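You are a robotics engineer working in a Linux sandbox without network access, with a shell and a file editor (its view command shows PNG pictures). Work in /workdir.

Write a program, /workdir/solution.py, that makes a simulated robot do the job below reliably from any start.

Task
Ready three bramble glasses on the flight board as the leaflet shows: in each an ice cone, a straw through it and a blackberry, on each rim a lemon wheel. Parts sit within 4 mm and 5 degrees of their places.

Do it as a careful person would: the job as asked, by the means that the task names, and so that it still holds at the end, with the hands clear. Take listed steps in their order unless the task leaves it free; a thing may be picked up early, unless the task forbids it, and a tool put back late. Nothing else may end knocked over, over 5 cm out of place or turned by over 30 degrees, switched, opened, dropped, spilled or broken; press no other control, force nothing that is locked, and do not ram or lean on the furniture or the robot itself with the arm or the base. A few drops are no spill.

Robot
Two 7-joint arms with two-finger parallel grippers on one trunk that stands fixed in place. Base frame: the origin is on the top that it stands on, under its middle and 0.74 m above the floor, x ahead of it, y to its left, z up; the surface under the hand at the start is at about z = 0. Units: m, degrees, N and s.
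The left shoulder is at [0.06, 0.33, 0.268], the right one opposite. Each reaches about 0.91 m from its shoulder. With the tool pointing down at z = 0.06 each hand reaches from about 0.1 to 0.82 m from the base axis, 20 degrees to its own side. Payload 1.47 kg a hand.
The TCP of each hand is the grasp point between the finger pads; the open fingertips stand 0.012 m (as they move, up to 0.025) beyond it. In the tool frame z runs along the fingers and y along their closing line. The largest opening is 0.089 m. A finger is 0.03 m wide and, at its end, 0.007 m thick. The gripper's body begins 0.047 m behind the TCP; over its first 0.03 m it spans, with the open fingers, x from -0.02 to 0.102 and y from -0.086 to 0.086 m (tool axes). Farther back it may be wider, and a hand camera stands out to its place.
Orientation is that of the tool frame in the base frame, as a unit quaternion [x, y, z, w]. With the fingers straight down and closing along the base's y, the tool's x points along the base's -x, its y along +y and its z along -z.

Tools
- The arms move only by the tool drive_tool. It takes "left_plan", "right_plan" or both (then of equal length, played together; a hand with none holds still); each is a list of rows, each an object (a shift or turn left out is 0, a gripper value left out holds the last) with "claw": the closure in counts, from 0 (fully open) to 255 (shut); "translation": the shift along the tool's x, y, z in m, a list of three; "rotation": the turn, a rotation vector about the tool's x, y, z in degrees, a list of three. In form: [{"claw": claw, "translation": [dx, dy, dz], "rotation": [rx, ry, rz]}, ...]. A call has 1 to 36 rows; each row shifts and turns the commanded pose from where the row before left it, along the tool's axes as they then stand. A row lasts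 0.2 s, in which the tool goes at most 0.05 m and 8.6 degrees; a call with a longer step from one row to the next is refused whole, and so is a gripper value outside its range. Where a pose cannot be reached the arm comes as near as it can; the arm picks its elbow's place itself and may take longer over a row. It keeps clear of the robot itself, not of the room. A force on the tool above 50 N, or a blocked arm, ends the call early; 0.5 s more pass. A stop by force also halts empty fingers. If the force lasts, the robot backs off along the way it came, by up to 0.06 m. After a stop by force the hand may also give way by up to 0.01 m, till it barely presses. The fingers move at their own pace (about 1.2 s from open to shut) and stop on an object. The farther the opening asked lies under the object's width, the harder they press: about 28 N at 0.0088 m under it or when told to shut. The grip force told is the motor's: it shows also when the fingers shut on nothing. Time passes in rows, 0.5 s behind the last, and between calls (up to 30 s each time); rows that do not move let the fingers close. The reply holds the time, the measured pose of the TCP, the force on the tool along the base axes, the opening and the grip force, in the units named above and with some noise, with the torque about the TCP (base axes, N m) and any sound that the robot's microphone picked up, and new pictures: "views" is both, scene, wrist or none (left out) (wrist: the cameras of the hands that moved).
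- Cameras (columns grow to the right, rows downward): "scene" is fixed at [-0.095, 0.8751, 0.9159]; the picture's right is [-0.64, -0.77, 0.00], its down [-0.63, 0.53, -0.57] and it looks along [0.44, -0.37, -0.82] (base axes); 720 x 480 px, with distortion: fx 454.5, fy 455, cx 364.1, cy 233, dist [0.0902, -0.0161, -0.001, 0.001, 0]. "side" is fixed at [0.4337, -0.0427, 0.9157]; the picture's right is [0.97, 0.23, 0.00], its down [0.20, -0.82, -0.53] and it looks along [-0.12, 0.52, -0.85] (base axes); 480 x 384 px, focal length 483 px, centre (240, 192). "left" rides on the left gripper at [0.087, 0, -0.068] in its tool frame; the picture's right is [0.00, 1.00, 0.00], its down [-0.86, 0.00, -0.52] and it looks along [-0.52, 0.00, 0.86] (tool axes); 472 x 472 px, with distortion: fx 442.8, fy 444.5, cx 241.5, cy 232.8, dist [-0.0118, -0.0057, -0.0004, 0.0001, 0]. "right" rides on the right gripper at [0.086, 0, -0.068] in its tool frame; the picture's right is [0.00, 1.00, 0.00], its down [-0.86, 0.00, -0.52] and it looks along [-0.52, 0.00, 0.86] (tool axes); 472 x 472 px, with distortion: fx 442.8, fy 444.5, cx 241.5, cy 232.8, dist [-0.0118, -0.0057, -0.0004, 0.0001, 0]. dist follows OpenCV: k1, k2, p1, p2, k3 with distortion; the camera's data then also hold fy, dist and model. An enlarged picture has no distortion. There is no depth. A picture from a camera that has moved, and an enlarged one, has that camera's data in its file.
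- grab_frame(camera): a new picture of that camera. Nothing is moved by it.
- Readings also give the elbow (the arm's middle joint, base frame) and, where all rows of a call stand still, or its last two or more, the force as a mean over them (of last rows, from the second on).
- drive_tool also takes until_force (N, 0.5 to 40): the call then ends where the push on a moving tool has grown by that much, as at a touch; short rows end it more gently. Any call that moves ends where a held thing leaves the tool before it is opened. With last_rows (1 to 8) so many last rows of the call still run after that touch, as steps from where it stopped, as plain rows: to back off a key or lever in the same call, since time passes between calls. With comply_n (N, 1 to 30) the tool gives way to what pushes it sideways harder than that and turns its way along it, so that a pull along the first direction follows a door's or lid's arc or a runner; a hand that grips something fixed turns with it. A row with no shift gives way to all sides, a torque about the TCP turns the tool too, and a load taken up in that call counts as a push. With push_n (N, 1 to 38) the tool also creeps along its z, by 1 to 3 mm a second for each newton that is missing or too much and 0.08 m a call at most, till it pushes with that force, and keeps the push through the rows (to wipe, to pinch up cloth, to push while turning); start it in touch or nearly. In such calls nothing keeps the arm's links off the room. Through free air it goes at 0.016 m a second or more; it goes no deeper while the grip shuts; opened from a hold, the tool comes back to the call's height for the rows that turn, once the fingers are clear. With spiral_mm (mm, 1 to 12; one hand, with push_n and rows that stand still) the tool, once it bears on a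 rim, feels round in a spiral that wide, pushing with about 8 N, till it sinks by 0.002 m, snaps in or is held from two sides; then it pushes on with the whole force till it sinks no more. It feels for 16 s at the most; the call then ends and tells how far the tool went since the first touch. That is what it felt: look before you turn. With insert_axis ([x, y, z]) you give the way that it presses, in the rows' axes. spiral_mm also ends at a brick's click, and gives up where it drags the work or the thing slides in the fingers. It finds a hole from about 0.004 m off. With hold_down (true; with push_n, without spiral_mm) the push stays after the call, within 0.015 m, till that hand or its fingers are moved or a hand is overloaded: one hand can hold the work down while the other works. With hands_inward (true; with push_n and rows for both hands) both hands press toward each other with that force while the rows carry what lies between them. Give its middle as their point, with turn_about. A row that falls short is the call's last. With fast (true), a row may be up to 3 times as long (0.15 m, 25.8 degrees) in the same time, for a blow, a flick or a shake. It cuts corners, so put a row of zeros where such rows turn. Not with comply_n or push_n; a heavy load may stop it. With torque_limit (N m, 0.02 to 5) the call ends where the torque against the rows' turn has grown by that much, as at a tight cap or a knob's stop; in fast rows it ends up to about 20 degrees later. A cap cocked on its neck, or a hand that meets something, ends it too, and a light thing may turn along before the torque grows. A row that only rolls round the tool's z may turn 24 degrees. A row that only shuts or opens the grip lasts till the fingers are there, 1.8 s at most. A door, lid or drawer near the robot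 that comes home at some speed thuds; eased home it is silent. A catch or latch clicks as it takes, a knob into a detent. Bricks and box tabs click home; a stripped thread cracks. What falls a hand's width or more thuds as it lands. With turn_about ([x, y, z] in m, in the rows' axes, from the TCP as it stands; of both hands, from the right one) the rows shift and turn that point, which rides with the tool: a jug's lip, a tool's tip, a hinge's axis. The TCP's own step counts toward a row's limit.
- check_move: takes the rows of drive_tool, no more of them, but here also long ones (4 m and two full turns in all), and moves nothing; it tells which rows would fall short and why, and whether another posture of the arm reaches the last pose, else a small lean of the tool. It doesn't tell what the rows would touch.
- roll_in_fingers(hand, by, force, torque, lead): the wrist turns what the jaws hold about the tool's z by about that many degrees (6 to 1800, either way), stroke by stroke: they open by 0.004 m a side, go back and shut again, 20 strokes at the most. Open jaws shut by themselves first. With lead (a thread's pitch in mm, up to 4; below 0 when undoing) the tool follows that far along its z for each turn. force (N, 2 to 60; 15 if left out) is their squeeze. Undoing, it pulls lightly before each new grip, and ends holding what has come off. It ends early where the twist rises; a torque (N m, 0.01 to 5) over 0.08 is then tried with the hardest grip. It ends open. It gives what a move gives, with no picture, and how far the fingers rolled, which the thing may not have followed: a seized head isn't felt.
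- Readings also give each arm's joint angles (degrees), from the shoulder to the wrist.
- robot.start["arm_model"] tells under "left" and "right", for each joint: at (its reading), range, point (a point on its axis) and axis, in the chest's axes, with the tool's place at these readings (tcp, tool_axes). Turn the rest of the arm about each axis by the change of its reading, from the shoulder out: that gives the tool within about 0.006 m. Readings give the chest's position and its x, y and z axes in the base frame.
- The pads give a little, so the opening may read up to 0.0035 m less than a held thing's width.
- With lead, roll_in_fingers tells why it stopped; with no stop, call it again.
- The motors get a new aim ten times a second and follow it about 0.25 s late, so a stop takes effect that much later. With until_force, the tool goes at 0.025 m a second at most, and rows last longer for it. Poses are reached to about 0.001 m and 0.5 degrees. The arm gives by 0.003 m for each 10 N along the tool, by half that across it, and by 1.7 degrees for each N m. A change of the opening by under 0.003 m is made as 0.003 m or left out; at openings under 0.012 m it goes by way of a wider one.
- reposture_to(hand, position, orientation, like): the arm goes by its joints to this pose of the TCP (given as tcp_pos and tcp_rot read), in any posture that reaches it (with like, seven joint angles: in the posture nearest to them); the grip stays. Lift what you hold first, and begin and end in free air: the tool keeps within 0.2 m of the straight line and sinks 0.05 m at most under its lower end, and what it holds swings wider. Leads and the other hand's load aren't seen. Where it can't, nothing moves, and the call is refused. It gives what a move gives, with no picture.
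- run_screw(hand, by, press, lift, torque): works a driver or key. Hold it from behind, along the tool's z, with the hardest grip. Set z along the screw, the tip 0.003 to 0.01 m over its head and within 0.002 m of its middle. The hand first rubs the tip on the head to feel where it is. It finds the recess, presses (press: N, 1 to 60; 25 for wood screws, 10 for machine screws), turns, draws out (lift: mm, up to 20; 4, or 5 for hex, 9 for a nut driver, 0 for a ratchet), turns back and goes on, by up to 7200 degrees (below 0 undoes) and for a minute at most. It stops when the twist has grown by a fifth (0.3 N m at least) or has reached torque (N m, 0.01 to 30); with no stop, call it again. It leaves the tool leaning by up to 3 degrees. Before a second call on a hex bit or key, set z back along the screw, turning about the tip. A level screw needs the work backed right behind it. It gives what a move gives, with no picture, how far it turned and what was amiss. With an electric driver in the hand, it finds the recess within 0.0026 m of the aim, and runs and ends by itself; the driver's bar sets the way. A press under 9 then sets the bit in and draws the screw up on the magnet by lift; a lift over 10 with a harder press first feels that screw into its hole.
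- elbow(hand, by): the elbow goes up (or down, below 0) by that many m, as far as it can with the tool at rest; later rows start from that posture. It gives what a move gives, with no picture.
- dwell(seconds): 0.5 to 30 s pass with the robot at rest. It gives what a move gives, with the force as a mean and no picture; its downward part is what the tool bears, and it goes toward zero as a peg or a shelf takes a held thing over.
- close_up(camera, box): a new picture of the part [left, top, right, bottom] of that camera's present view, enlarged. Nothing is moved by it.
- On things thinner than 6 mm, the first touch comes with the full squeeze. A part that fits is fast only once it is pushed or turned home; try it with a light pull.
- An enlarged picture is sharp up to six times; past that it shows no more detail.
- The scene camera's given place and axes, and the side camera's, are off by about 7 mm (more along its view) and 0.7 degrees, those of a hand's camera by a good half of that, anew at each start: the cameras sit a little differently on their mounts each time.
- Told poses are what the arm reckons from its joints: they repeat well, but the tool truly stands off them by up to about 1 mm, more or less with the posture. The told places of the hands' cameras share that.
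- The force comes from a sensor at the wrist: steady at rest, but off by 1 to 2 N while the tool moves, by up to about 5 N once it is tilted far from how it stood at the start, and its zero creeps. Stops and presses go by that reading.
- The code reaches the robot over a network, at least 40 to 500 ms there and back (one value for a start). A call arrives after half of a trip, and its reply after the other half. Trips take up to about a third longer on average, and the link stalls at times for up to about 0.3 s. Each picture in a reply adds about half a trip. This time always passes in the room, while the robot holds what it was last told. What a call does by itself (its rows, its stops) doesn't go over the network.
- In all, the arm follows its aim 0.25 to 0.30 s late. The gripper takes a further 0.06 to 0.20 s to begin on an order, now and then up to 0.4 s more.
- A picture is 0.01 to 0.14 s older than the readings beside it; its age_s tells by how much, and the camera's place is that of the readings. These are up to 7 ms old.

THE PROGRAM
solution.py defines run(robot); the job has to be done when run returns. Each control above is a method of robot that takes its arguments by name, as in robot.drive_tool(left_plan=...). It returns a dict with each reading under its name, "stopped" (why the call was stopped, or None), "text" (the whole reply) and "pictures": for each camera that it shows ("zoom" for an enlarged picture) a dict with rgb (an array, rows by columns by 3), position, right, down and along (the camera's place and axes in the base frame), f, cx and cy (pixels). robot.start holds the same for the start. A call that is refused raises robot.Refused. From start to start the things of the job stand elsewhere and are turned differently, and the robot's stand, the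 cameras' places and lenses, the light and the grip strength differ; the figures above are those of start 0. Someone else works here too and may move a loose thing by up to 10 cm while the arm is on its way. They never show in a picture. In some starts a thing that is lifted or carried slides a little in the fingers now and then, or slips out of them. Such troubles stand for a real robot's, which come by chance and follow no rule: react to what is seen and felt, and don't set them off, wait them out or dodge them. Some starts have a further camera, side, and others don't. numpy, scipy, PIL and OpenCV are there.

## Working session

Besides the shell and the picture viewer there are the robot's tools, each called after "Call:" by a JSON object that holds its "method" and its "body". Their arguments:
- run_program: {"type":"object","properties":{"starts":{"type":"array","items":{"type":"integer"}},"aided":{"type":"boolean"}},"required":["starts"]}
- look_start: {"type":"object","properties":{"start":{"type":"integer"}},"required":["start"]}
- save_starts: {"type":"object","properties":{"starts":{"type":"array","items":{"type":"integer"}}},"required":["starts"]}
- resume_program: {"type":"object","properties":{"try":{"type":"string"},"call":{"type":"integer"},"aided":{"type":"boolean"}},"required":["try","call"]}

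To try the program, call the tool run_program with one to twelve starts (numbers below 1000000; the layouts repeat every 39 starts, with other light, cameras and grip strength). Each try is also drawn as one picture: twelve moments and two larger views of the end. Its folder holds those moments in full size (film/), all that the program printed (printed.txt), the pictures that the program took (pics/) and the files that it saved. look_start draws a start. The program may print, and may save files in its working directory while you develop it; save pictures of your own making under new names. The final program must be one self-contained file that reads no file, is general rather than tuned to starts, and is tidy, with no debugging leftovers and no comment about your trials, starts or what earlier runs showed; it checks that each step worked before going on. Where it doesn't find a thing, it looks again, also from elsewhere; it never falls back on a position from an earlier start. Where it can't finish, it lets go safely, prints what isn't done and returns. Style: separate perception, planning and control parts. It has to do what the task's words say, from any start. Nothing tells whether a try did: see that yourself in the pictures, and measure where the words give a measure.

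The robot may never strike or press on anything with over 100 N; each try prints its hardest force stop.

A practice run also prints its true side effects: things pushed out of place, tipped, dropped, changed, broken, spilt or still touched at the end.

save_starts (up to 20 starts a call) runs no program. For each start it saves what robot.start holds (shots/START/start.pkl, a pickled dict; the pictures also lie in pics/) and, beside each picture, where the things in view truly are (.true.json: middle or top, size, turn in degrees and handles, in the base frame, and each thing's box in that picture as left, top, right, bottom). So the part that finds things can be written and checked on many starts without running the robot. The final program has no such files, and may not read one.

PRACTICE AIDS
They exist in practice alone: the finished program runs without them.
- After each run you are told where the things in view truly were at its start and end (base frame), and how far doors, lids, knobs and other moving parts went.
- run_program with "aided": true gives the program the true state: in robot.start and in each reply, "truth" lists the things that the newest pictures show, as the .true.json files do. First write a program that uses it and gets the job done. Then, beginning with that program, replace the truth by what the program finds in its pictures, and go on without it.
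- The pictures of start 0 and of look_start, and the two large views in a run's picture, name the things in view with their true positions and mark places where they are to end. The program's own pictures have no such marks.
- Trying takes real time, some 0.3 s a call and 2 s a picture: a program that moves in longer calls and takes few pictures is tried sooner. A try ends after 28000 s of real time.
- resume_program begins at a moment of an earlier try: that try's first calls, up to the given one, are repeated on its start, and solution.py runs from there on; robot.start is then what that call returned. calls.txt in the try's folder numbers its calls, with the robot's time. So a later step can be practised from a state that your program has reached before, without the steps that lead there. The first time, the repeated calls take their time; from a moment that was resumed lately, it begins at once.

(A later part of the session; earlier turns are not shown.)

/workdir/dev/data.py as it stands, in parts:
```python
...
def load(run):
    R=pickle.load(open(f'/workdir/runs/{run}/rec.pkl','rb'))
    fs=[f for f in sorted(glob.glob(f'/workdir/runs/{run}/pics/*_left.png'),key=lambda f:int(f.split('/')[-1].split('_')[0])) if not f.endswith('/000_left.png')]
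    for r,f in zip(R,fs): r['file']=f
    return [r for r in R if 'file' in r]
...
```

```bash
cd /workdir && cat parts/30_planning.py; cat dev/debug.py dev/l.sh dev/ed.py; ls dev
```

```text
# ======================================================================================
# Planning: the arm's kinematics, its clearance, postures and routes
# ======================================================================================

SHOULDER = {"left": np.array([0.06, 0.33, 0.268]), "right": np.array([0.06, -0.33, 0.268])}
MIRROR = {"left": np.array([1.0, -1.0, 1.0]), "right": np.ones(3)}
JOINT_SIGN = {"left": np.array([-1.0, 1, -1, 1, -1, 1, -1]), "right": np.ones(7)}
JOINT_LOW = np.radians([-175, -116, -175, 30, -175, 6, -175])     # the wrist is never bent through straight
JOINT_HIGH = np.radians([175, 118, 175, 181, 175, 178, 175])
UPPER_ARM = np.array([0.0525, 0.0, 0.293])
FOREARM = np.array([-0.0775, 0.0, 0.3425])
WRIST_TO_TCP = np.array([-0.076, 0.0, 0.247])
CAMERA_IN_TOOL = np.array([0.087, 0.0, -0.068])
CAMERA_SLANT = np.radians(31.1)
FULL_OPENING = 0.0888
COLUMN_RADIUS, COLUMN_TOP = 0.066, 0.31
CARRY_TILT = np.radians(10)

# Balls that cover the right arm's links: link, centre in the link's frame, radius.
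ARM_BALLS = np.array([
    [1, 0, .066, .04, .055], [1, 0, .062, .11, .055], [1, 0, 0, .16, .05],
    [2, 0, 0, .22, .052], [2, .0525, .01, .293, .056],
    [3, 0, -.072, 0, .05], [3, -.035, -.072, .045, .048], [3, -.07, -.066, .09, .048],
    [3, -.0775, 0, .1, .047], [3, -.0775, 0, .145, .045], [3, -.0775, 0, .19, .044],
    [4, 0, -.025, -.12, .037], [4, 0, -.055, -.08, .035], [4, 0, -.06, -.04, .035], [4, 0, -.06, 0, .038],
    [5, 0, 0, 0, .042], [5, -.076, 0, -.02, .044], [5, -.076, 0, .025, .042], [5, -.076, 0, .07, .042]])
ARM_LINKS = ARM_BALLS[:, 0].astype(int)
MAST_BALLS = np.array([[0.05, 0, 0.06, 0.04], [0, 0, 0.04, 0.055], [-0.12, 0, 0.78, 0.12]]
                      + [[-0.2 * z + 0.01, 0, z, 0.04] for z in np.arange(0.1, 0.72, 0.05)])


def fingertip_reach(opening):
    """How far the fingertips stand beyond the TCP at this opening."""
    swing = (opening / 2 - 0.0095) / 0.055
    return 0.025 - 0.055 * (1 - np.sqrt(1 - swing ** 2))


def hand_balls(opening):
    """Balls (x, y, z, radius in the tool frame) that cover the hand at this opening."""
    half, tip, share = opening / 2, fingertip_reach(opening), opening / FULL_OPENING
    joint = np.array([0, half + 0.012, tip - 0.048])
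    knuckle = np.array([0, 0.048 + 0.032 * share, -0.039 - 0.031 * share ** 1.3])
    finger = ([[x, half + 0.0035, tip - 0.005, 0.005] for x in (-0.011, 0, 0.011)]
              + [[x, half + 0.006, tip - d, 0.008] for x in (-0.008, 0.008) for d in (0.018, 0.032)]
              + [[*joint, 0.014], [*(joint + knuckle) / 2, 0.011], [*knuckle, 0.011]]
              + [[x, 0.042, -0.058, 0.012] for x in (-0.009, 0.017)]
              + [[0.004, 0.026, -0.072, 0.026], [0, 0.02, -0.105, 0.034], [0, 0.012, -0.14, 0.038]])
    middle = [[0.004, 0, -0.071, 0.025], [-0.043, 0, -0.092, 0.021], [-0.043, 0, -0.11, 0.021],
              [0.091, 0, -0.083, 0.02], [0.05, 0, -0.115, 0.011], [0.068, 0, -0.104, 0.011]]
    return np.vstack([finger, np.array(finger) * [1, -1, 1, 1], middle])


def link_frames(side, q):
    """Origins (..., 7, 3) and axes (..., 7, 3, 3) of the links; the last is the tool."""
    q = np.asarray(q) * JOINT_SIGN[side]
    axes, r = [], np.eye(3)
    for k in range(7):
        r = r @ (rot_y(q[..., k]) if k % 2 else rot_z(q[..., k] + np.pi * (k == 6)))
        axes.append(r)
    shoulder = np.broadcast_to(SHOULDER[side], q.shape[:-1] + (3,))
    elbow = shoulder + axes[2] @ UPPER_ARM
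    wrist = elbow + axes[3] @ FOREARM
    tcp = wrist + axes[5] @ WRIST_TO_TCP
    return np.stack([shoulder] * 3 + [elbow, wrist, wrist, tcp], -2), np.stack(axes, -3)


def postures(side, pos, rot):
    """Joint angles (n, 7) that put the tool at this pose, one set for each few degrees of wrist roll."""
    q7 = np.radians(np.arange(-168.0, 169.0, 4.0))
    r6 = rot @ rot_z(-q7 - np.pi)
    reach = pos - r6 @ WRIST_TO_TCP - SHOULDER[side]
    a, b = np.linalg.norm(UPPER_ARM), np.linalg.norm(FOREARM)
    found = []
    with np.errstate(invalid="ignore"):
        q4 = (np.arccos(((reach ** 2).sum(1) - a * a - b * b) / (2 * a * b))
              + np.arctan2(UPPER_ARM[0], UPPER_ARM[2]) - np.arctan2(FOREARM[0], FOREARM[2]))
        d4 = rot_y(-q4) @ UPPER_ARM + FOREARM
        d6 = np.einsum("nji,nj->ni", r6, reach)
        spread = np.arccos(d4[:, 2] / np.hypot(d6[:, 0], d6[:, 2]))
        for q6 in -np.arctan2(d6[:, 0], d6[:, 2]) + np.array([spread, -spread]):
            d5 = np.einsum("nij,nj->ni", rot_y(q6), d6)
            q5 = np.arctan2(0, d4[:, 0]) - bearing(d5)
            r3 = r6 @ rot_y(-q6) @ rot_z(-q5) @ rot_y(-q4)
            for s in (1, -1):
                q1 = np.arctan2(s * r3[:, 1, 2], s * r3[:, 0, 2])
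                q2 = s * np.arccos(np.clip(r3[:, 2, 2], -1, 1))
                q3 = np.arctan2(s * r3[:, 2, 1], -s * r3[:, 2, 0])
                found.append(np.stack([q1, q2, q3, q4, wrap(q5), wrap(q6), q7], 1))
    q = np.concatenate(found) * JOINT_SIGN[side]
    return q[joint_margin(q) > 0]


def joint_margin(q):
    return np.minimum(q - JOINT_LOW, JOINT_HIGH - q).min(-1)


def follow(side, q, pos, rot, steps):
    """Postures (steps, n, 7) that the arm's own control takes along straight lines to the poses."""
    origins, axes = link_frames(side, q)
    start, turn = origins[:, 6], rotvec_of(rot @ axes[:, 6].swapaxes(1, 2))
    first, path = axes[:, 6], []
    for share in np.arange(1, steps + 1) / steps:
        for _ in range(2):
            origins, axes = link_frames(side, q)
            joint_axes = np.stack([axes[:, k, :, 2 - k % 2] for k in range(7)], 1) * JOINT_SIGN[side][:, None]
            jacobian = np.concatenate([np.cross(joint_axes, origins[:, 6:] - origins), joint_axes], 2)
            error = np.hstack([start + share * (pos - start) - origins[:, 6],
                               rotvec_of(matrix_of(share * turn) @ first @ axes[:, 6].swapaxes(1, 2))])
            normal = jacobian.swapaxes(1, 2) @ jacobian + 1e-6 * np.eye(6)
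            q = q + (jacobian @ np.linalg.solve(normal, error[..., None]))[..., 0]
        path.append(q)


def arm_balls(side, q, hand):
    """Centres (n, k, 3) and radii (k) of the balls of the arm and of `hand` in postures q (n, 7)."""
    origins, axes = link_frames(side, q)
    links = origins[:, ARM_LINKS] + np.einsum("nkij,kj->nki", axes[:, ARM_LINKS], ARM_BALLS[:, 1:4] * MIRROR[side])
    tool = origins[:, 6:] + hand[:, :3] @ axes[:, 6].swapaxes(1, 2)
    return np.concatenate([links, tool], 1), np.r_[ARM_BALLS[:, 4], hand[:, 3]]


def ball_gaps(centres, radii, others, other_radii):
    """The least gap (n) between two sets of balls."""
    square = ((centres ** 2).sum(-1)[..., None] + (others ** 2).sum(-1)[..., None, :]
              - 2 * centres @ others.swapaxes(-1, -2))
    return (np.sqrt(np.maximum(square, 0)) - radii[:, None] - other_radii).min((-1, -2))


def post_gaps(centres, radii, posts):
    """The least gap (n) between balls and upright cylinders (x, y, radius, top) that stand on the table."""
    out = np.hypot(centres[..., 0, None] - posts[:, 0], centres[..., 1, None] - posts[:, 1]) - posts[:, 2]
    over = centres[..., 2, None] - posts[:, 3]
    gap = np.hypot(np.maximum(out, 0), np.maximum(over, 0)) + np.minimum(np.maximum(out, over), 0)
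    return (gap.min(-1) - radii).min(-1)


@dataclass
class Space:
    """What one arm has to keep clear of."""
    side: str
    room: "Room"
    posts: np.ndarray       # the job's things, as upright cylinders
    other_arm: np.ndarray   # balls

    def room_gap(self, centres, radii):
        gap = self.room.gap(centres, radii)
        return np.minimum(gap, post_gaps(centres, radii, self.posts)) if len(self.posts) else gap

    def hand_gap(self, pos, rot, hand):
        """Clearance (n) of the hand alone at tool poses (n, 3), (n, 3, 3)."""
        centres = pos[:, None] + hand[:, :3] @ rot.swapaxes(1, 2)
        return np.minimum(self.room_gap(centres, hand[:, 3]), self.column_gap(centres, hand[:, 3]) - 0.014)

    def column_gap(self, centres, radii):
        return post_gaps(centres, radii, np.array([[*s[:2], COLUMN_RADIUS, COLUMN_TOP] for s in SHOULDER.values()]))

    def gap(self, q, hand, links_only=False):
        """Clearance (n) of the whole arm in postures (n, 7); `links_only` leaves out hand against room."""
        centres, radii = arm_balls(self.side, q, hand)
        link = np.r_[ARM_LINKS, np.full(len(hand), 6)]
        fixed = np.vstack([MAST_BALLS, self.other_arm])

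        def pick(mask):
            return centres[:, mask], radii[mask]

        gaps = [self.room_gap(*pick(link < 6)) - 0.012,
                self.column_gap(*pick((link >= 3) & (link < 6))) + 0.004,
                self.column_gap(*pick(link == 6)) - 0.014,
                ball_gaps(*pick(link >= 2), fixed[:, :3], fixed[:, 3]) - 0.01,
                ball_gaps(*pick((link == 4) | (link == 5)), *pick(link <= 2)) + 0.002,
                ball_gaps(*pick(link == 6), *pick(link <= 2)) - 0.037,
                ball_gaps(*pick(link == 6), *pick(link == 3)),
                joint_margin(q) * 0.15 - 0.006]
        if not links_only:
            gaps.append(self.room_gap(*pick(link == 6)))
        return np.min(gaps, 0)


@dataclass
class Stand:
    """A way to work at one place: the tool's axes and its places from above down to the work."""
    rot: np.ndarray
    path: list
    cost: float = 0.0
    posture: np.ndarray = None  # at the path's first place
    note: object = None


def tightness(gap):
    """The cost of a clearance."""
    return np.where(gap > 0, 4 * np.exp(-np.maximum(gap, 0) / 0.008), np.inf)


def awkwardness(side, q, now):
    """The cost of postures: far from the present one, or far from elbow up."""
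    elbow = link_frames(side, q)[0][:, 3]
    return (0.12 * np.abs(q - now).max(1) + 0.04 * np.abs(q - now).sum(1) + 0.1 * q[:, 2] ** 2
            + 0.05 * q[:, 4] ** 2 + 3 * np.maximum(0.45 - elbow[:, 2], 0) + 0.4 * np.maximum(q[:, 6] ** 2 - 6, 0))


def best_stands(space, stands, hand, now, count=4):
    """The stands that the arm can take, each with its best posture and cost, the cheapest first."""
    side, seeds, owner = space.side, [], []
    for k, stand in enumerate(stands):
        places = np.concatenate([np.linspace(a, b, 5) for a, b in zip(stand.path, stand.path[1:] or stand.path)])
        stand.cost += float(tightness(space.hand_gap(places, np.array([stand.rot]), hand).min()))
        q = postures(side, stand.path[-1], stand.rot) if np.isfinite(stand.cost) else []
        if len(q):
            seeds.append(q)
            owner += [k] * len(q)
    if not seeds:
        return []
    q, owner = np.concatenate(seeds), np.array(owner)
    base = np.array([s.cost for s in stands])
    order = np.argsort(base[owner] + awkwardness(side, q, now))
    kept, costs = [], []
    for chunk in np.array_split(order, len(order) // 400 + 1):
        gap = space.gap(q[chunk], hand, links_only=True)
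        kept += list(chunk[gap > 0])
        costs += list((base[owner[chunk]] + awkwardness(side, q[chunk], now) + tightness(gap))[gap > 0])
        if np.sum(np.array(costs) < base[owner[chunk[-1]]] + awkwardness(side, q[chunk[-1:]], now)[0] + 0.3) > 120:
            break
    if not kept:
        return []
    kept = np.array(kept)[np.argsort(costs)[:160]]
    q, owner = q[kept], owner[kept]
    gap = space.gap(q, hand, links_only=True)
    rot = np.array([stands[k].rot for k in owner])
    for i in range(len(stands[0].path) - 2, -1, -1):
        place = np.array([stands[k].path[i] for k in owner])
        path = follow(side, q, place, rot, 6)
        for through in path[1::2]:
            gap = np.minimum(gap, space.gap(through, hand, links_only=True))
        jump = np.abs(np.diff(np.concatenate([q[None], path]), axis=0)).max((0, 2))
        q = path[-1]
        gap[(jump > 0.35) | (np.linalg.norm(link_frames(side, q)[0][:, 6] - place, axis=1) > 0.001)] = -1
    cost = base[owner] + awkwardness(side, q, now) + tightness(gap)
    chosen = {}
    for i in np.argsort(cost):
        if np.isfinite(cost[i]) and owner[i] not in chosen and len(chosen) < count:
            stand = stands[owner[i]]
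            chosen[owner[i]] = Stand(stand.rot, stand.path, float(cost[i]), q[i], stand.note)
    return list(chosen.values())


def tilts(side, q, upright):
    """How far from the vertical the tool-frame direction `upright` points in postures q (n, 7)."""
    return np.arccos(np.clip((link_frames(side, q)[1][:, 6] @ upright)[:, 2], -1, 1))


def levelled(side, q, upright):
    """The postures near q (n, 7) that have the TCP at the same place and `upright` vertical."""
    origins, axes = link_frames(side, q)
    turn = np.cross(axes[:, 6] @ upright, UP) / np.sinc(tilts(side, q, upright) / np.pi)[:, None]
    return follow(side, q, origins[:, 6], matrix_of(turn) @ axes[:, 6], 5)[-1]


def plan_route(space, start, goal, hand, upright=None):
    """Postures to pass through from start to goal (the last one), straight in the joints; None if none is found.

    With `upright`, that direction of the tool frame keeps near the vertical all the way."""
    ends = np.array([start, goal])
    end_gaps = space.gap(ends, hand)
    most_tilt = None if upright is None else CARRY_TILT + tilts(space.side, ends, upright).max()

    def way(a, b):
        if upright is None or tilts(space.side, np.linspace(a, b, 12), upright).max() < most_tilt / 2:
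            return [b]
        between = np.linspace(a, b, int(np.abs(b - a).max() / 0.7) + 3)[1:-1]
        return list(levelled(space.side, between, upright)) + [b]

    def clear(a, b, margin):
        stops = [a] + way(a, b)
        q = np.concatenate([np.linspace(c, d, int(np.abs(d - c).max() / 0.04) + 2) for c, d in zip(stops, stops[1:])])
        if upright is not None and tilts(space.side, q, upright).max() > most_tilt:
            return False
        to_ends = np.abs(q[:, None] - ends).max(2)
        need = np.minimum(margin, (end_gaps - 0.003 + 0.02 * to_ends).min(1))
        coarse = slice(None, None, 5)
        return (space.gap(q[coarse], hand) > need[coarse]).all() and (space.gap(q, hand) > need).all()

    def shortened(route, margin):
        out, i = [], 0
        while i < len(route) - 1:
            j = next(j for j in range(len(route) - 1, i, -1) if j == i + 1 or clear(route[i], route[j], margin))
            out += way(route[i], route[j])
            i = j
        return out

    rng = np.random.default_rng(0)
    origins, axes = link_frames(space.side, ends)
    raised = [follow(space.side, ends, origins[:, 6] + rise * UP, axes[:, 6], 6)[-1] for rise in (0.06, 0.14)]
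    for margin in (0.025, 0.012):
        for via in [[]] + [[r[0]] for r in raised] + [[r[1]] for r in raised] + [list(r) for r in raised]:
            route = [start] + via + [goal]
            if all(clear(a, b, margin) for a, b in zip(route, route[1:])):
                return shortened(route, margin)
        trees = [[(start, None)], [(goal, None)]]
        for attempt in range(300):
            spread = 0.25 + attempt / 250
            samples = start + rng.uniform(-0.1, 1.1, (24, 1)) * (goal - start) + rng.normal(0, spread, (24, 7))
            samples = samples[link_frames(space.side, samples)[1][:, 6, 2, 2] < -0.6]
            if upright is not None and len(samples):
                samples = levelled(space.side, samples, upright)
            if len(samples):
                samples = samples[space.gap(samples, hand) > margin + 0.005]
            if not len(samples):
                continue
            joined = []
            for tree in trees:
                near = np.argsort([np.linalg.norm(node - samples[0]) for node, _ in tree])[:2]
                parent = next((i for i in near if clear(tree[i][0], samples[0], margin)), None)
                if parent is not None:
                    tree.append((samples[0], parent))
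                    joined.append(tree)
            if len(joined) == 2:
                halves = []
                for tree in trees:
                    half, i = [], len(tree) - 1
                    while i is not None:
                        half.append(tree[i][0])
                        i = tree[i][1]
                    halves.append(half)
                return shortened(halves[0][::-1] + halves[1][1:], margin)
    return None


def hops(side, start, goal):
    """A straight joint move cut into pieces over which the tool keeps near a straight line."""
    for count in range(1, 9):
        q = np.linspace(start, goal, 8 * count + 1)
        tcp = link_frames(side, q)[0][:, 6]
        pieces = [tcp[8 * k:8 * k + 9] for k in range(count)]
        if all(np.linalg.norm(p - np.linspace(p[0], p[-1], 9), axis=1).max() < 0.09
               and p[:, 2].min() > min(p[0, 2], p[-1, 2]) - 0.025 for p in pieces):
            break
    return list(q[8::8])



import pickle, sys, time, traceback
np.set_printoptions(precision=1,suppress=True,linewidth=200)
LOG=open('log.txt','w'); REC=[]; G={'n':0,'truth':[],'clock':0}
NAMES={'serving glass':GLASS,'ice cone':CONE,'purple straw':STRAW,'lemon wheel':WHEEL,'garnish blackberry':BERRY,'flight board':BOARD}
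def say(*a): print('%4d'%G['n'],*a,file=LOG,flush=True)
def mm(v): return np.round(np.asarray(v,float)*1000,1)
def caller(k=2):
    f=sys._getframe(k); out=[]
    while f and len(out)<3:
        if f.f_code.co_name not in ('measured','sight','go_to_best','wrapped','<lambda>','<listcomp>','<genexpr>','traced'): out.append(f.f_code.co_name)
        f=f.f_back
    return out
_call=Rig.call
def call(self,control,**a):
    try: r=_call(self,control,**a)
    except Refusal as e: say('   refusal',control,str(e)[:90],caller()); raise
    except Dropped: G['n']+=1; say('   DROPPED',control,self.reply['stopped'][:40],mm(self.reply['left_tcp_pos'])); raise
    G['n']+=1; G['clock']=r.get('clock',G['clock'])
    if 'truth' in r and control=='grab_frame': G['truth']=r['truth']
    heard=[l for l in r['text'].split('\n') if 'heard' in l]
    if heard or (r['stopped'] and 'asked' not in r['stopped'] and 'it sank' not in r['stopped']): say('   !!',control,r['stopped'],heard,mm(self.reply['left_tcp_pos']))
    if control=='check_move' and 'fall short' in r['text']: say('   short:',r['text'][:160].replace('\n',' '))
    return r
Rig.call=call
_view=Hand.view
def view(self):
    v=_view(self); v.truth=G['truth']; v.index=len(REC)
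    REC.append(dict(n=G['n'],tag='/'.join(caller()),truth=v.truth,tool=(v.tool.pos,v.tool.rot),opening=v.opening,cam={k:x for k,x in self.rig.reply['pictures'][self.side].items() if k!='rgb'},q=self.posture,mount=self.camera.mount,wood=self.camera.wood,fits=[]))
    return v
Hand.view=view
def err(kind,pose,truth):
    c=[t for t in truth if NAMES.get(t['name']) is kind]
    if not c: return ''
    t=min(c,key=lambda t:np.linalg.norm(t['centre']-pose.pos))
    return 'ERR %s tilt %d'%(mm(pose.pos-t['centre']),t['tilt'])+(' yaw %.0f'%np.degrees(wrap(pose.yaw-np.radians(t['yaw']),np.pi)) if kind in(WHEEL,BERRY,BOARD) else '')
def trace_fit(name):
    f=globals()[name]
    def traced(part,views,*a,**k):
        fit=f(part,views,*a,**k); who=caller()[0]; V=views if isinstance(views,list) else [views]
        if who not in ('fit_resting','calibrate','find_standing','find_lying') and V:
            REC[V[-1].index]['fits'].append((name,part.kind.name,(part.pose.pos,part.pose.rot),(fit.pose.pos,fit.pose.rot),fit.quality))
            say('  v%d %s %s %s q %.2f sh %.2f%s moved %s tilt %.1f'%(V[-1].index,who,name[4:],part.kind.name,fit.quality,fit.shown,'' if fit.confirms(part.kind) else ' UNCONFIRMED',mm(fit.pose.pos-part.pos),np.degrees(fit.pose.tilt)),err(part.kind,fit.pose,V[-1].truth))
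        return fit
    globals()[name]=traced
for name in [n for n in list(globals()) if n.startswith('fit_') and n!='fit_outline']: trace_fit(name)
def trace(cls,name,after=None,before=None):
    if not hasattr(cls,name): return
    f=getattr(cls,name)
    def wrapped(self,*a,**k):
        if before: say(*before(self,*a,**k))
        try: r=f(self,*a,**k)
        except Setback as e: say('  SETBACK in',name,type(e).__name__,e); raise
        if after: say(*after(self,r,*a,**k))
        return r
    setattr(cls,name,wrapped)
trace(Job,'install',before=lambda s,k,st:('==',k.name,st.index,'t=%d'%G['clock']))
for name in ('take','put','put_back'): trace(Handler,name)
trace(Handler,'ease_cone',before=lambda s,st,sink:('  ease %.1f'%(sink*1000),))
trace(Scout,'inspect',after=lambda s,r,st,kinds:('  MISFIT',*['%s %s %.0f'%(k.name,mm(s.scene.misfit(st.parts[k],st)[0]),np.degrees(s.scene.misfit(st.parts[k],st)[1])) for k in kinds],'UNSEEN '+str([p.kind.name for p in r]) if r else ''))
trace(Scout,'find_board_again',after=lambda s,r:('board again',mm(s.scene.board.pos)))
trace(Job,'effort',after=lambda s,r,d:('effort %.1f %.1f'%(d,r),))
trace(Scout,'take_stock',after=lambda s,r,k,*a,**kw:('stock',k.name,[mm(p.pos).round().tolist() for p in s.scene.stocked(k)]))
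trace(Scout,'survey',after=lambda s,r:('room %.2f %.2f %.2f'%(s.room.wall_y,s.room.back_x,s.room.clutter_y),'mount',mm(s.hand.camera.mount)))
trace(Hand,'close_on',after=lambda s,r,*a:('  closed %.1f mm %.1f N lean %.0f'%(s.opening*1000,s.squeeze,np.degrees(np.arcsin(-s.rot[2,0]))),))
trace(Hand,'close_gently',after=lambda s,r,*a:('  closed %.1f mm %.1f N lean %.0f t=%d'%(s.opening*1000,s.squeeze,np.degrees(np.arcsin(-s.rot[2,0])),G['clock']),))
trace(Hand,'feel_round',after=lambda s,r,*a:('  spiral',mm(s.pos)))
trace(Hand,'feel_toward',after=lambda s,r,p,*a,**k:('  feel',r,mm(s.pos-p),s.reading('wrist_force'),'lean %.0f'%np.degrees(np.arcsin(-s.rot[2,0]))))
trace(Arm,'travel',after=lambda s,r,*a,**k:('  travel cost %.1f'%r.cost,caller(3)[0]) if r.cost>3 else ('',))
_say=say
def say(*a):
    if a!=('',): _say(*a)
_init=Job.__init__
def init(self,robot): _init(self,robot); G['job']=self
Job.__init__=init
_run=run
def run(robot):
    try: _run(robot)
    except Exception: say(traceback.format_exc()); print(traceback.format_exc()[-600:])
    finally:
        j=G['job']; pickle.dump(REC,open('rec.pkl','wb')); say('end t=%d cpu %d'%(G['clock'],time.process_time()))
        if j.scene.board: pickle.dump(dict(board=(j.scene.board.pos,j.scene.board.pose.yaw),direction=j.scene.direction),open('end.pkl','wb'))
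        T={}
        for r in REC[-4:]:
            for t in r['truth']: T[t['name'],tuple(t['centre'])]=t
        b=[t for t in T.values() if t['name']=='flight board']
        if b:
            b=b[0]; yaw=np.radians(b['yaw']); yaw+=np.pi*(np.cos(yaw-j.scene.board.pose.yaw-j.scene.direction)<0)
            for kind in KINDS:
                out=[]
                for i in (-1,0,1):
                    f=final_poses(kind,b['centre']+i*SEAT_PITCH*heading(yaw),yaw)[0]; c=[t for t in T.values() if NAMES.get(t['name']) is kind]
                    t=min(c,key=lambda t:np.linalg.norm(t['centre']-f.pos),default=None)
                    out.append('none' if t is None else '%s %d'%(mm(t['centre']-f.pos).round().astype(int),t['tilt'])+('/%.0f'%np.degrees(wrap(np.radians(t['yaw'])-f.yaw,np.pi)) if kind in(WHEEL,BERRY) else ''))
                say('FINAL',kind.name.ljust(12),*out)
#!/bin/bash
# one line per step
for d in "$@"; do for r in /workdir/runs/$d*; do echo "## $(basename $r)"; grep -E "==|MISFIT|ease|spiral|SETBACK in (take|put|put_back|install|settle|ease)|FINAL|end t|!!|DROP|Error|UNDONE|again" $r/log.txt | python3 -c "
import sys,re
out=''
for l in sys.stdin:
    n,l=l[:5].strip(),re.sub(r'\s+',' ',l[5:].strip()).replace('[ ','[').replace(' ]',']')
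    if l.startswith('=='): out+='\n'+n+' '+re.sub(r' t=.*','',l[3:])+':'
    elif l.startswith('FINAL') or l.startswith('end'): out+='\n'+l
    elif l.startswith('MISFIT'): out+=' '+re.sub(r'MISFIT [a-z ]+','',l)
    elif l.startswith('spiral'): out+=' spiral'
    else: out+=' <'+n+' '+l.replace('SETBACK in ','').replace('Setback ','')[:70]+'>'
print(out)"; done; done
def sub(path,a,b,n=1):
    path='/workdir/'+path; s=open(path).read(); assert s.count(a)>=1,(path,a); open(path,'w').write(s.replace(a,b,n))
def between(path,a,b,new):
    path='/workdir/'+path; s=open(path).read(); i=s.index(a); j=s.index(b,i+1) if b else len(s); open(path,'w').write(s[:i]+new+s[j:])
base.py
build.py
cam.py
carve.py
data.py
debug.py
ed.py
exp1.py
exp2.py
exp3.py
exp4.py
exp4h.py
exp5.py
exp6.py
exp7.py
feas.py
fit2.py
fitself.py
job_aided.py
kin.py
kin0.py
l.sh
lay.py
m_a.jpg
m_b.jpg
meas.py
mont.py
mounts.pkl
ov.py
p1.txt
p2.txt
plantest.py
room.py
s.sh
selfdata.pkl
sol.py
summ.py
t.py
tcal.py
tcalx.py
tchain.py
tcone.py
terr.py
tfit.py
theld.py
true_matches.pkl
true_mounts.pkl
tsearch.py
tshow.py
tstock.py
tsurvey.py
ttrue.py
v.jpg
v.png
```

```bash
cd /workdir && ls runs | tail -8; sed -n '/== blackberry/,$p' runs/039_start1/log.txt | cut -c1-190 | tail -110
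```

```text
036_start2
037_start2
038_start1
038_start2
038_start5
038_start8
039_start1
039_start8
 679   v152 put standing glass q 0.59 sh 0.58 moved [ 0.5 -0.7  0. ] tilt 0.0 ERR [-0.6 -1.4  0. ] tilt 0
 683   v153 sight_load held blackberry q 0.40 sh 0.79 moved [-0.9 -1.4  3.6] tilt 0.5 ERR [-1.6 -0.8  4. ] tilt 0 yaw 7
 683   v153 put standing glass q 0.60 sh 0.58 moved [ 0.1 -0.1  0. ] tilt 0.0 ERR [-0.5 -1.5  0. ] tilt 0
 687   feel False [-0.1 -0.2 -0.4] [0.3 0.1 0.8] lean -30
 695   v155 inspect freely glass q 0.63 sh 0.86 moved [-0.7  1.1 -0.4] tilt 0.0 ERR [-1.2 -0.4 -0.4] tilt 0
 695   v155 inspect freely blackberry q 0.58 sh 0.88 moved [0.1 1.8 3.7] tilt 0.0 ERR [-1.2  0.2 -0.3] tilt 27 yaw -2
 695   MISFIT blackberry [0.8 0.8 4.1] 0 
 695   ease 3.3
 700   v156 ease_cone standing ice cone q 0.53 sh 0.64 moved [ 0.6 -0.5  0. ] tilt 0.0 ERR [-0.1 -0.7 -0.3] tilt 0
 704   feel False [ 0.2 -0.2 -0.3] [0.3 0.1 0.6] lean 30
 705   closed 23.8 mm 18.7 N lean 30
 713   v158 inspect freely glass q 0.63 sh 0.90 moved [ 0.1 -0.  -0.6] tilt 0.0 ERR [-1.1 -0.4 -0.6] tilt 0
 713   v158 inspect freely blackberry q 0.57 sh 0.84 moved [-0.5 -0.4 -1.9] tilt 0.0 ERR [-1.6 -0.2 -1.1] tilt 28 yaw -6
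 713   MISFIT blackberry [ 0.2  0.4 -0.5] 0 
 713 == blackberry 1 t=1090
 716   travel cost 4.0 take
 720   v159 take standing blackberry q 0.48 sh 1.00 moved [ 0.2 -1.7  0. ] tilt 0.0 ERR [-1.  -1.7  0. ] tilt 0 yaw -5
 724   v160 take standing blackberry q 0.51 sh 1.00 moved [-0.2 -0.   0. ] tilt 0.0 ERR [-1.3 -1.7  0. ] tilt 0 yaw -8
 728   feel False [ 0.4  0.  -0.4] [ 0.3 -0.4  0.9] lean -0
 763   closed 22.6 mm 0.9 N lean -0 t=1173
 764   v161 take gripped blackberry q 0.44 sh 0.71 moved [-0.3 -0.4 -0. ] tilt 0.0 ERR [-0.5 -2.1 -0. ] tilt 0 yaw -8
 766   v162 sight_load held blackberry q 0.45 sh 0.79 moved [-1.2 -0.1  0.9] tilt 0.1 ERR [-1.9 -1.5  1. ] tilt 0 yaw -8
 766   SETBACK in travel Setback the arm finds no way there
 766   SETBACK in put Setback the arm finds no way there
 769   v163 sight_load held blackberry q 0.47 sh 0.76 moved [-0.1 -0.   0. ] tilt 0.0 ERR [-1.1 -2.2  1.1] tilt 0 yaw -8
 773   feel False [ 0.   0.3 -0.6] [ 0.4 -0.5  1.3] lean -0
 778   travel cost 3.8 take
 782   v164 take standing blackberry q 0.49 sh 1.00 moved [0.8 0.6 0. ] tilt 0.0 ERR [-0.5 -1.2  0. ] tilt 0 yaw -3
 786   v165 take standing blackberry q 0.50 sh 1.00 moved [ 0.1 -0.1  0. ] tilt 0.0 ERR [-0.4 -1.3  0. ] tilt 0 yaw -7
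 789   feel False [-0.   0.2 -0.4] [ 0.4 -0.3  0.9] lean -0
 794   closed 22.6 mm 0.9 N lean -0 t=1216
 795   v166 take gripped blackberry q 0.33 sh 0.71 UNCONFIRMED moved [-0.2  0.   0. ] tilt 0.0 ERR [-0.5 -1.2  0. ] tilt 0 yaw -7
 797   v167 sight_load held blackberry q 0.48 sh 0.76 moved [-1.8 -0.   0.9] tilt 0.3 ERR [-1.5 -1.6  1.4] tilt 0 yaw -7
 797   SETBACK in travel Setback the arm finds no way there
 797   SETBACK in put Setback the arm finds no way there
 800   v168 sight_load held blackberry q 0.48 sh 0.78 moved [ 0.2  0.  -0.1] tilt 0.2 ERR [-2.1 -1.2  0.7] tilt 0 yaw -7
 804   feel False [-0.2 -0.5 -0.8] [-0.1 -0.4  1.6] lean 0
 809   travel cost 3.8 take
 813   v169 take standing blackberry q 0.54 sh 1.00 moved [ 1.2 -1.1  0. ] tilt 0.0 ERR [-1.2 -1.4  0. ] tilt 0 yaw -1
 817   v170 take standing blackberry q 0.48 sh 1.00 moved [-0.1 -0.   0. ] tilt 0.0 ERR [-1.3 -1.4  0. ] tilt 0 yaw -7
 821   feel False [ 0.2 -0.1 -0.5] [ 0.3 -0.3  1. ] lean 0
 826   closed 22.6 mm 0.5 N lean 0 t=1259
 827   v171 take gripped blackberry q 0.43 sh 0.78 moved [-1.   0.3  0. ] tilt 0.0 ERR [-1.3 -1.1  0. ] tilt 0 yaw -6
 829   v172 sight_load held blackberry q 0.50 sh 0.80 moved [-0.1  0.   0.1] tilt 0.1 ERR [-1.9 -1.1 -0. ] tilt 0 yaw -6
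 831   travel cost 4.0 put
 832   v173 sight_load held blackberry q 0.36 sh 0.80 moved [-0.  -0.   0.6] tilt 0.3 ERR [ 0.2 -2.1  0.5] tilt 0 yaw -6
 832   v173 put standing glass q 0.75 sh 0.54 moved [0.1 0.1 0. ] tilt 0.0 ERR [-1.   0.1  0. ] tilt 0
 836   v174 sight_load held blackberry q 0.50 sh 0.78 moved [-0.  -0.   0.6] tilt 0.1 ERR [-0.6 -1.9  2. ] tilt 0 yaw -7
 836   v174 put standing glass q 0.72 sh 0.18 UNCONFIRMED moved [-0.2  0.2  0. ] tilt 0.0 ERR [-1.2  0.3  0. ] tilt 0
 836   SETBACK in put Missing a glass was not found
 839   v175 sight_load held blackberry q 0.51 sh 0.79 moved [-0.2  0.  -1.5] tilt 0.3 ERR [-1.5 -1.3  0.4] tilt 0 yaw -7
 843   feel False [-0.3 -0.2 -0.3] [ 0.3 -0.3  0.6] lean 0
 848   travel cost 3.8 take
 852   v176 take standing blackberry q 0.49 sh 1.00 moved [ 2.  -1.1  0. ] tilt 0.0 ERR [-1.3 -1.5  0. ] tilt 0 yaw -2
 856   v177 take standing blackberry q 0.50 sh 1.00 moved [-0.   0.6  0. ] tilt 0.0 ERR [-1.3 -0.9  0. ] tilt 0 yaw -0
 860   feel False [-0.9  0.3 -0.5] [ 0.3 -0.3  0.6] lean 0
 871   closed 22.2 mm 0.8 N lean 0 t=1323
 872   v178 take gripped blackberry q 0.41 sh 0.79 moved [-2.2  0.1  0. ] tilt 0.0 ERR [-1.6 -0.8  0. ] tilt 0 yaw -0
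 874   v179 sight_load held blackberry q 0.53 sh 0.71 moved [ 0.3 -0.  -0.4] tilt 0.0 ERR [-1.5 -0.9  0.2] tilt 0 yaw -0
 874   SETBACK in travel Setback the arm finds no way there
 874   SETBACK in put Setback the arm finds no way there
 877   v180 sight_load held blackberry q 0.61 sh 0.76 moved [-0.6  0.  -0.2] tilt 0.1 ERR [-1.5 -0.9 -0.2] tilt 0 yaw -0
 881   feel True [ 0.9 -0.5  1.9] [ 0.2 -0.4  0.5] lean 0
 886   travel cost 3.8 take
 890   v181 take standing blackberry q 0.60 sh 1.00 moved [ 1.8 -0.5  0. ] tilt 0.0 ERR [-0.5 -0.3  0. ] tilt 0 yaw 2
 894   v182 take standing blackberry q 0.48 sh 1.00 moved [-0.2  0.2  0. ] tilt 0.0 ERR [-0.7 -0.2  0. ] tilt 0 yaw 12
 898   feel False [-0.3 -0.4 -0.4] [ 0.2 -0.6  0.6] lean -0
 903   closed 22.6 mm 0.9 N lean -0 t=1367
 904   v183 take gripped blackberry q 0.47 sh 0.79 moved [-1.5 -1.  -0. ] tilt 0.0 ERR [-1.2 -1.2 -0. ] tilt 0 yaw 11
 906   v184 sight_load held blackberry q 0.55 sh 0.80 moved [ 0.1  0.  -0.2] tilt 0.1 ERR [-1.2 -1.4  0.2] tilt 0 yaw 11
 908   travel cost 4.6 put
 909   v185 sight_load held blackberry q 0.49 sh 0.57 moved [-0.5 -0.8 -0.5] tilt 0.2 ERR [-0.7 -0.1 -0.6] tilt 0 yaw 11
 909   v185 put standing glass q 0.66 sh 0.89 moved [-0.1 -0.4  0. ] tilt 0.0 ERR [-1.1 -0.2  0. ] tilt 0
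 913   v186 sight_load held blackberry q 0.74 sh 0.42 moved [-1.  -1.5  1.2] tilt 0.2 ERR [-1.3 -0.8  0.4] tilt 0 yaw 11
 913   v186 put standing glass q 0.63 sh 0.66 moved [-0.1 -0.   0. ] tilt 0.0 ERR [-1.2 -0.3  0. ] tilt 0
 917   feel True [ 0.7 -0.1  5.2] [ 0.4 -0.7  1.6] lean -0
 919   v187 sight_load held blackberry q 0.44 sh 0.62 moved [-0.1 -0.1  0.1] tilt 0.2 ERR [-1.7 -0.6  0.7] tilt 0 yaw 11
 919   v187 put standing glass q 0.64 sh 0.88 moved [0.2 0.3 0. ] tilt 0.0 ERR [-1.  0.  0.] tilt 0
 923   v188 sight_load held blackberry q 0.71 sh 0.44 moved [ 0.1  0.2 -0. ] tilt 0.2 ERR [-1.1 -0.6  1. ] tilt 0 yaw 11
 923   v188 put standing glass q 0.63 sh 0.66 moved [-0.1  0.1  0. ] tilt 0.0 ERR [-1.1  0.1  0. ] tilt 0
 927   feel True [0.7 0.5 5.2] [ 0.4 -0.5  1.6] lean -0
 929   v189 sight_load held blackberry q 0.45 sh 0.65 moved [-0.  -0.  -0.3] tilt 0.1 ERR [-1.9 -0.5  0.2] tilt 0 yaw 11
 929   v189 put standing glass q 0.62 sh 0.88 moved [-0.3 -0.1  0. ] tilt 0.0 ERR [-1.4 -0.   0. ] tilt 0
 933   v190 sight_load held blackberry q 0.68 sh 0.46 moved [-0.  -0.   0.3] tilt 0.2 ERR [-1.1 -1.2  0.9] tilt 0 yaw 11
 933   v190 put standing glass q 0.63 sh 0.66 moved [ 0.1 -0.1  0. ] tilt 0.0 ERR [-1.3 -0.1  0. ] tilt 0
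 937   feel True [0.3 0.4 5.2] [ 0.2 -0.9  1.4] lean -0
 938   SETBACK in put Setback a blackberry does not go into its place
 941   v191 sight_load held blackberry q 0.49 sh 0.72 moved [-1.  -0.1  0.9] tilt 0.3 ERR [-0.  -1.6  0.9] tilt 0 yaw 10
 945   feel False [0.6 0.1 0.5] [ 0.5 -0.7  1.4] lean -0
 950   travel cost 3.7 take
 954   v192 take standing blackberry q 0.51 sh 1.00 moved [-0.6 -0.1  0. ] tilt 0.0 ERR [-1.3 -1.2  0. ] tilt 0 yaw 7
 958   v193 take standing blackberry q 0.44 sh 1.00 moved [-0.1  0.   0. ] tilt 0.0 ERR [-1.4 -1.2  0. ] tilt 0 yaw 12
 962   feel False [0.  0.5 0.2] [ 0.4 -0.9  0.8] lean -0
 967   closed 22.6 mm 0.7 N lean -0 t=1457
 968   v194 take gripped blackberry q 0.48 sh 0.80 moved [-1.2 -0.2 -0. ] tilt 0.0 ERR [-1.6 -1.3 -0. ] tilt 0 yaw 12
 970   v195 sight_load held blackberry q 0.56 sh 0.79 moved [ 0.1  0.  -0.1] tilt 0.2 ERR [-1.2 -1.3  0.2] tilt 0 yaw 12
 972   travel cost 4.1 put
 973   v196 sight_load held blackberry q 0.55 sh 0.79 moved [-0.1 -0.1  0. ] tilt 0.3 ERR [-0.4 -1.1  0.2] tilt 0 yaw 12
 973   v196 put standing glass q 0.75 sh 0.55 moved [ 0.4 -0.   0. ] tilt 0.0 ERR [-0.9 -0.2  0. ] tilt 0
 977   v197 sight_load held blackberry q 0.52 sh 0.80 moved [0.1 0.2 0.2] tilt 0.5 ERR [-0.  -1.6 -0. ] tilt 0 yaw 12
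 977   v197 put standing glass q 0.71 sh 0.17 UNCONFIRMED moved [-0.3  0.3  0. ] tilt 0.0 ERR [-1.2  0.1  0. ] tilt 0
 977   SETBACK in put Missing a glass was not found
 980   v198 sight_load held blackberry q 0.48 sh 0.70 moved [0.5 0.1 0.9] tilt 0.2 ERR [-1.5 -2.4  1. ] tilt 0 yaw 12
 984   feel False [ 0.4 -0.  -0.6] [ 0.4 -0.8  1.7] lean -0
 989 end t=1489 cpu 59
 989 FINAL glass        [ 0 -2  0] 0 [-1 -1  0] 0 [ 0 -1  0] 0
 989 FINAL ice cone     [ 2 -2  0] 0 [-2 -2  0] 0 [ 2 -2  0] 0
 989 FINAL straw        [ 2 -3  0] 0 [-1 -3  0] 0 [ 2 -3  0] 0
 989 FINAL lemon wheel  [ 0 -2  0] 3/-0 [-1 -2  0] 3/1 [-1 -1  0] 3/1
 989 FINAL blackberry   [3 2 1] 30/10 [ 0 -1  0] 28/-0 [ 0  0 39] 0/-11
```

```bash
cd /workdir && cat dev/mont.py | head -40; cat dev/data.py; ls runs/039_start1/pics | sed -n '370,380p'; python3 - <<'E'
import pickle,numpy as np
np.set_printoptions(precision=3,suppress=True)
R=pickle.load(open('runs/039_start1/rec.pkl','rb'))
for i in (185,186,174):
    r=R[i]; print(r['n'],r['tool'],np.degrees(r['q']))
    for t in r['truth']: print('  ',t['name'],t['centre'])
E
```

```text
import pickle,numpy as np,cv2,sys
def mont(ims,cols,w,h):
    ims=[cv2.resize(i,(w,h),interpolation=cv2.INTER_AREA) for i in ims]
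    while len(ims)%cols: ims.append(np.zeros_like(ims[0]))
    return np.vstack([np.hstack(ims[i:i+cols]) for i in range(0,len(ims),cols)])
if __name__=='__main__':
    for name,ss in (('a',range(1,10)),('b',range(10,19))):
        ims=[]
        for s in ss:
            d=pickle.load(open(f'shots/{s}/start.pkl','rb'))
            im=d['pictures']['scene']['rgb'][:,:,::-1].copy()
            cv2.putText(im,str(s),(5,30),0,1,(0,255,0),2)
            ims.append(im)
        cv2.imwrite(f'dev/m_{name}.jpg',mont(ims,3,660,440))
import sys,glob,pickle; sys.path.insert(0,'/workdir/dev')
import numpy as np, cv2
from PIL import Image
import os
if os.path.exists("/workdir/pics/m1.png"): os.remove("/workdir/pics/m1.png")
def load(run):
    R=pickle.load(open(f'/workdir/runs/{run}/rec.pkl','rb'))
    fs=[f for f in sorted(glob.glob(f'/workdir/runs/{run}/pics/*_left.png'),key=lambda f:int(f.split('/')[-1].split('_')[0])) if not f.endswith('/000_left.png')]
    for r,f in zip(R,fs): r['file']=f
    return [r for r in R if 'file' in r]
def rgb(r): return np.array(Image.open(r['file']).convert('RGB'))
def montage(ims,cols,size,name):
    rows=(len(ims)+cols-1)//cols; M=Image.new('RGB',(size[0]*cols,size[1]*rows))
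    for i,im in enumerate(ims): M.paste(Image.fromarray(im).resize(size,Image.LANCZOS),(i%cols*size[0],i//cols*size[1]))
    M.save('/workdir/pics/'+name)
from sol import *
np.set_printoptions(precision=2,suppress=True,linewidth=170)
NAMES={'serving glass':GLASS,'ice cone':CONE,'purple straw':STRAW,'lemon wheel':WHEEL,'garnish blackberry':BERRY}
RUNS=['014_start1','016_start35','016_start2','016_start4','016_start7','025_start6','025_start12','025_start22','025_start42']
def view(r,cam):
    v=View(cam,{**r['cam'],'rgb':rgb(r)},Pose(*r['tool']),r['opening']); v.rec=r; return v
def truths(views,kind):
    out=[]
    for v in views:
        for t in v.rec['truth']:
            if (NAMES.get(t['name']) is kind or t['name']==kind) and not any(level_distance(t['centre'],o['centre'])<.005 for o in out): out.append(t)
    return out
def crop(v,p,half,size=120):
    c=v.project(np.array(p)); h=half/v.pixel_size(np.array(p)); k=size/(2*h)
    return cv2.warpAffine(v.rgb*np.where(v.seen>0,1,.5)[...,None].astype(np.float32),np.array([[k,0,size/2-k*c[0]],[0,k,size/2-k*c[1]]]),(size,size),flags=cv2.INTER_CUBIC).clip(0,255).astype(np.uint8)
def overlay(fit,v,half,size=240):
    im=crop(v,fit.pose.pos if not fit.matches else fit.pose.apply(np.concatenate([t.points for t,_,_ in fit.matches]).mean(0)),half,size)
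    p=fit.pose.pos if not fit.matches else fit.pose.apply(np.concatenate([t.points for t,_,_ in fit.matches]).mean(0))
    c=v.project(p); k=size/(2*half/v.pixel_size(p))
    for t,px,w in fit.matches:
        if t.view is v:
            for a in (v.project(fit.pose.apply(t.points))-c)*k+size/2:
                if 0<=a[0]<size-1 and 0<=a[1]<size-1: im[int(round(a[1])),int(round(a[0]))]=(0,255,0); im[int(round(a[1])),min(int(round(a[0]))+1,size-1)]=(0,255,0)
    return im
886_left.png
888_left.json
888_left.png
891_left.json
891_left.png
895_left.json
895_left.png
898_left.json
898_left.png
911_left.json
911_left.png
909 (array([0.287, 0.484, 0.194]), array([[-0.826,  0.563, -0.008],
       [ 0.563,  0.826,  0.002],
       [ 0.008, -0.002, -1.   ]])) [-34.9 -38.    0.9 155.6   0.3  62.6 111.3]
   flight board [0.255, 0.393, 0.009]
   serving glass [0.244, 0.282, 0.059]
   ice cone [0.245, 0.282, 0.076]
   purple straw [0.246, 0.281, 0.106]
   garnish blackberry [0.277, 0.377, 0.085]
   lemon wheel [0.247, 0.536, 0.105]
   serving glass [0.254, 0.392, 0.059]
   ice cone [0.253, 0.391, 0.076]
   purple straw [0.254, 0.39, 0.106]
   garnish blackberry [0.269, 0.27, 0.086]
   lemon wheel [0.235, 0.426, 0.105]
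   serving glass [0.267, 0.501, 0.059]
   ice cone [0.268, 0.499, 0.076]
   purple straw [0.268, 0.498, 0.106]
   garnish blackberry [0.288, 0.485, 0.173]
   lemon wheel [0.225, 0.316, 0.105]
913 (array([0.289, 0.485, 0.147]), array([[-0.831,  0.557, -0.008],
       [ 0.557,  0.831,  0.002],
       [ 0.008, -0.002, -1.   ]])) [-35.2 -33.3   1.3 161.    0.5  52.5 111.8]
   flight board [0.255, 0.393, 0.009]
   serving glass [0.244, 0.282, 0.059]
   ice cone [0.245, 0.282, 0.076]
   purple straw [0.246, 0.281, 0.106]
   garnish blackberry [0.277, 0.377, 0.085]
   lemon wheel [0.247, 0.536, 0.105]
   serving glass [0.254, 0.392, 0.059]
   ice cone [0.253, 0.391, 0.076]
   purple straw [0.254, 0.39, 0.106]
   garnish blackberry [0.269, 0.27, 0.086]
   lemon wheel [0.235, 0.426, 0.105]
   serving glass [0.267, 0.501, 0.059]
   ice cone [0.268, 0.499, 0.076]
   purple straw [0.268, 0.498, 0.106]
   garnish blackberry [0.289, 0.485, 0.126]
   lemon wheel [0.225, 0.316, 0.105]
836 (array([0.29 , 0.487, 0.146]), array([[ 0.831, -0.557, -0.002],
       [-0.557, -0.831, -0.001],
       [-0.001,  0.002, -1.   ]])) [-32.6 -32.9  -1.7 160.8  -1.2  52.2 -67.2]
   flight board [0.255, 0.393, 0.009]
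   serving glass [0.244, 0.282, 0.059]
   ice cone [0.245, 0.282, 0.076]
   purple straw [0.246, 0.281, 0.106]
   garnish blackberry [0.277, 0.377, 0.085]
   lemon wheel [0.247, 0.536, 0.105]
   serving glass [0.254, 0.392, 0.059]
   ice cone [0.253, 0.391, 0.076]
   purple straw [0.254, 0.39, 0.106]
   garnish blackberry [0.269, 0.27, 0.086]
   lemon wheel [0.235, 0.426, 0.105]
   serving glass [0.267, 0.501, 0.059]
   ice cone [0.268, 0.499, 0.076]
   purple straw [0.268, 0.498, 0.106]
   garnish blackberry [0.289, 0.488, 0.124]
   lemon wheel [0.225, 0.316, 0.105]
```

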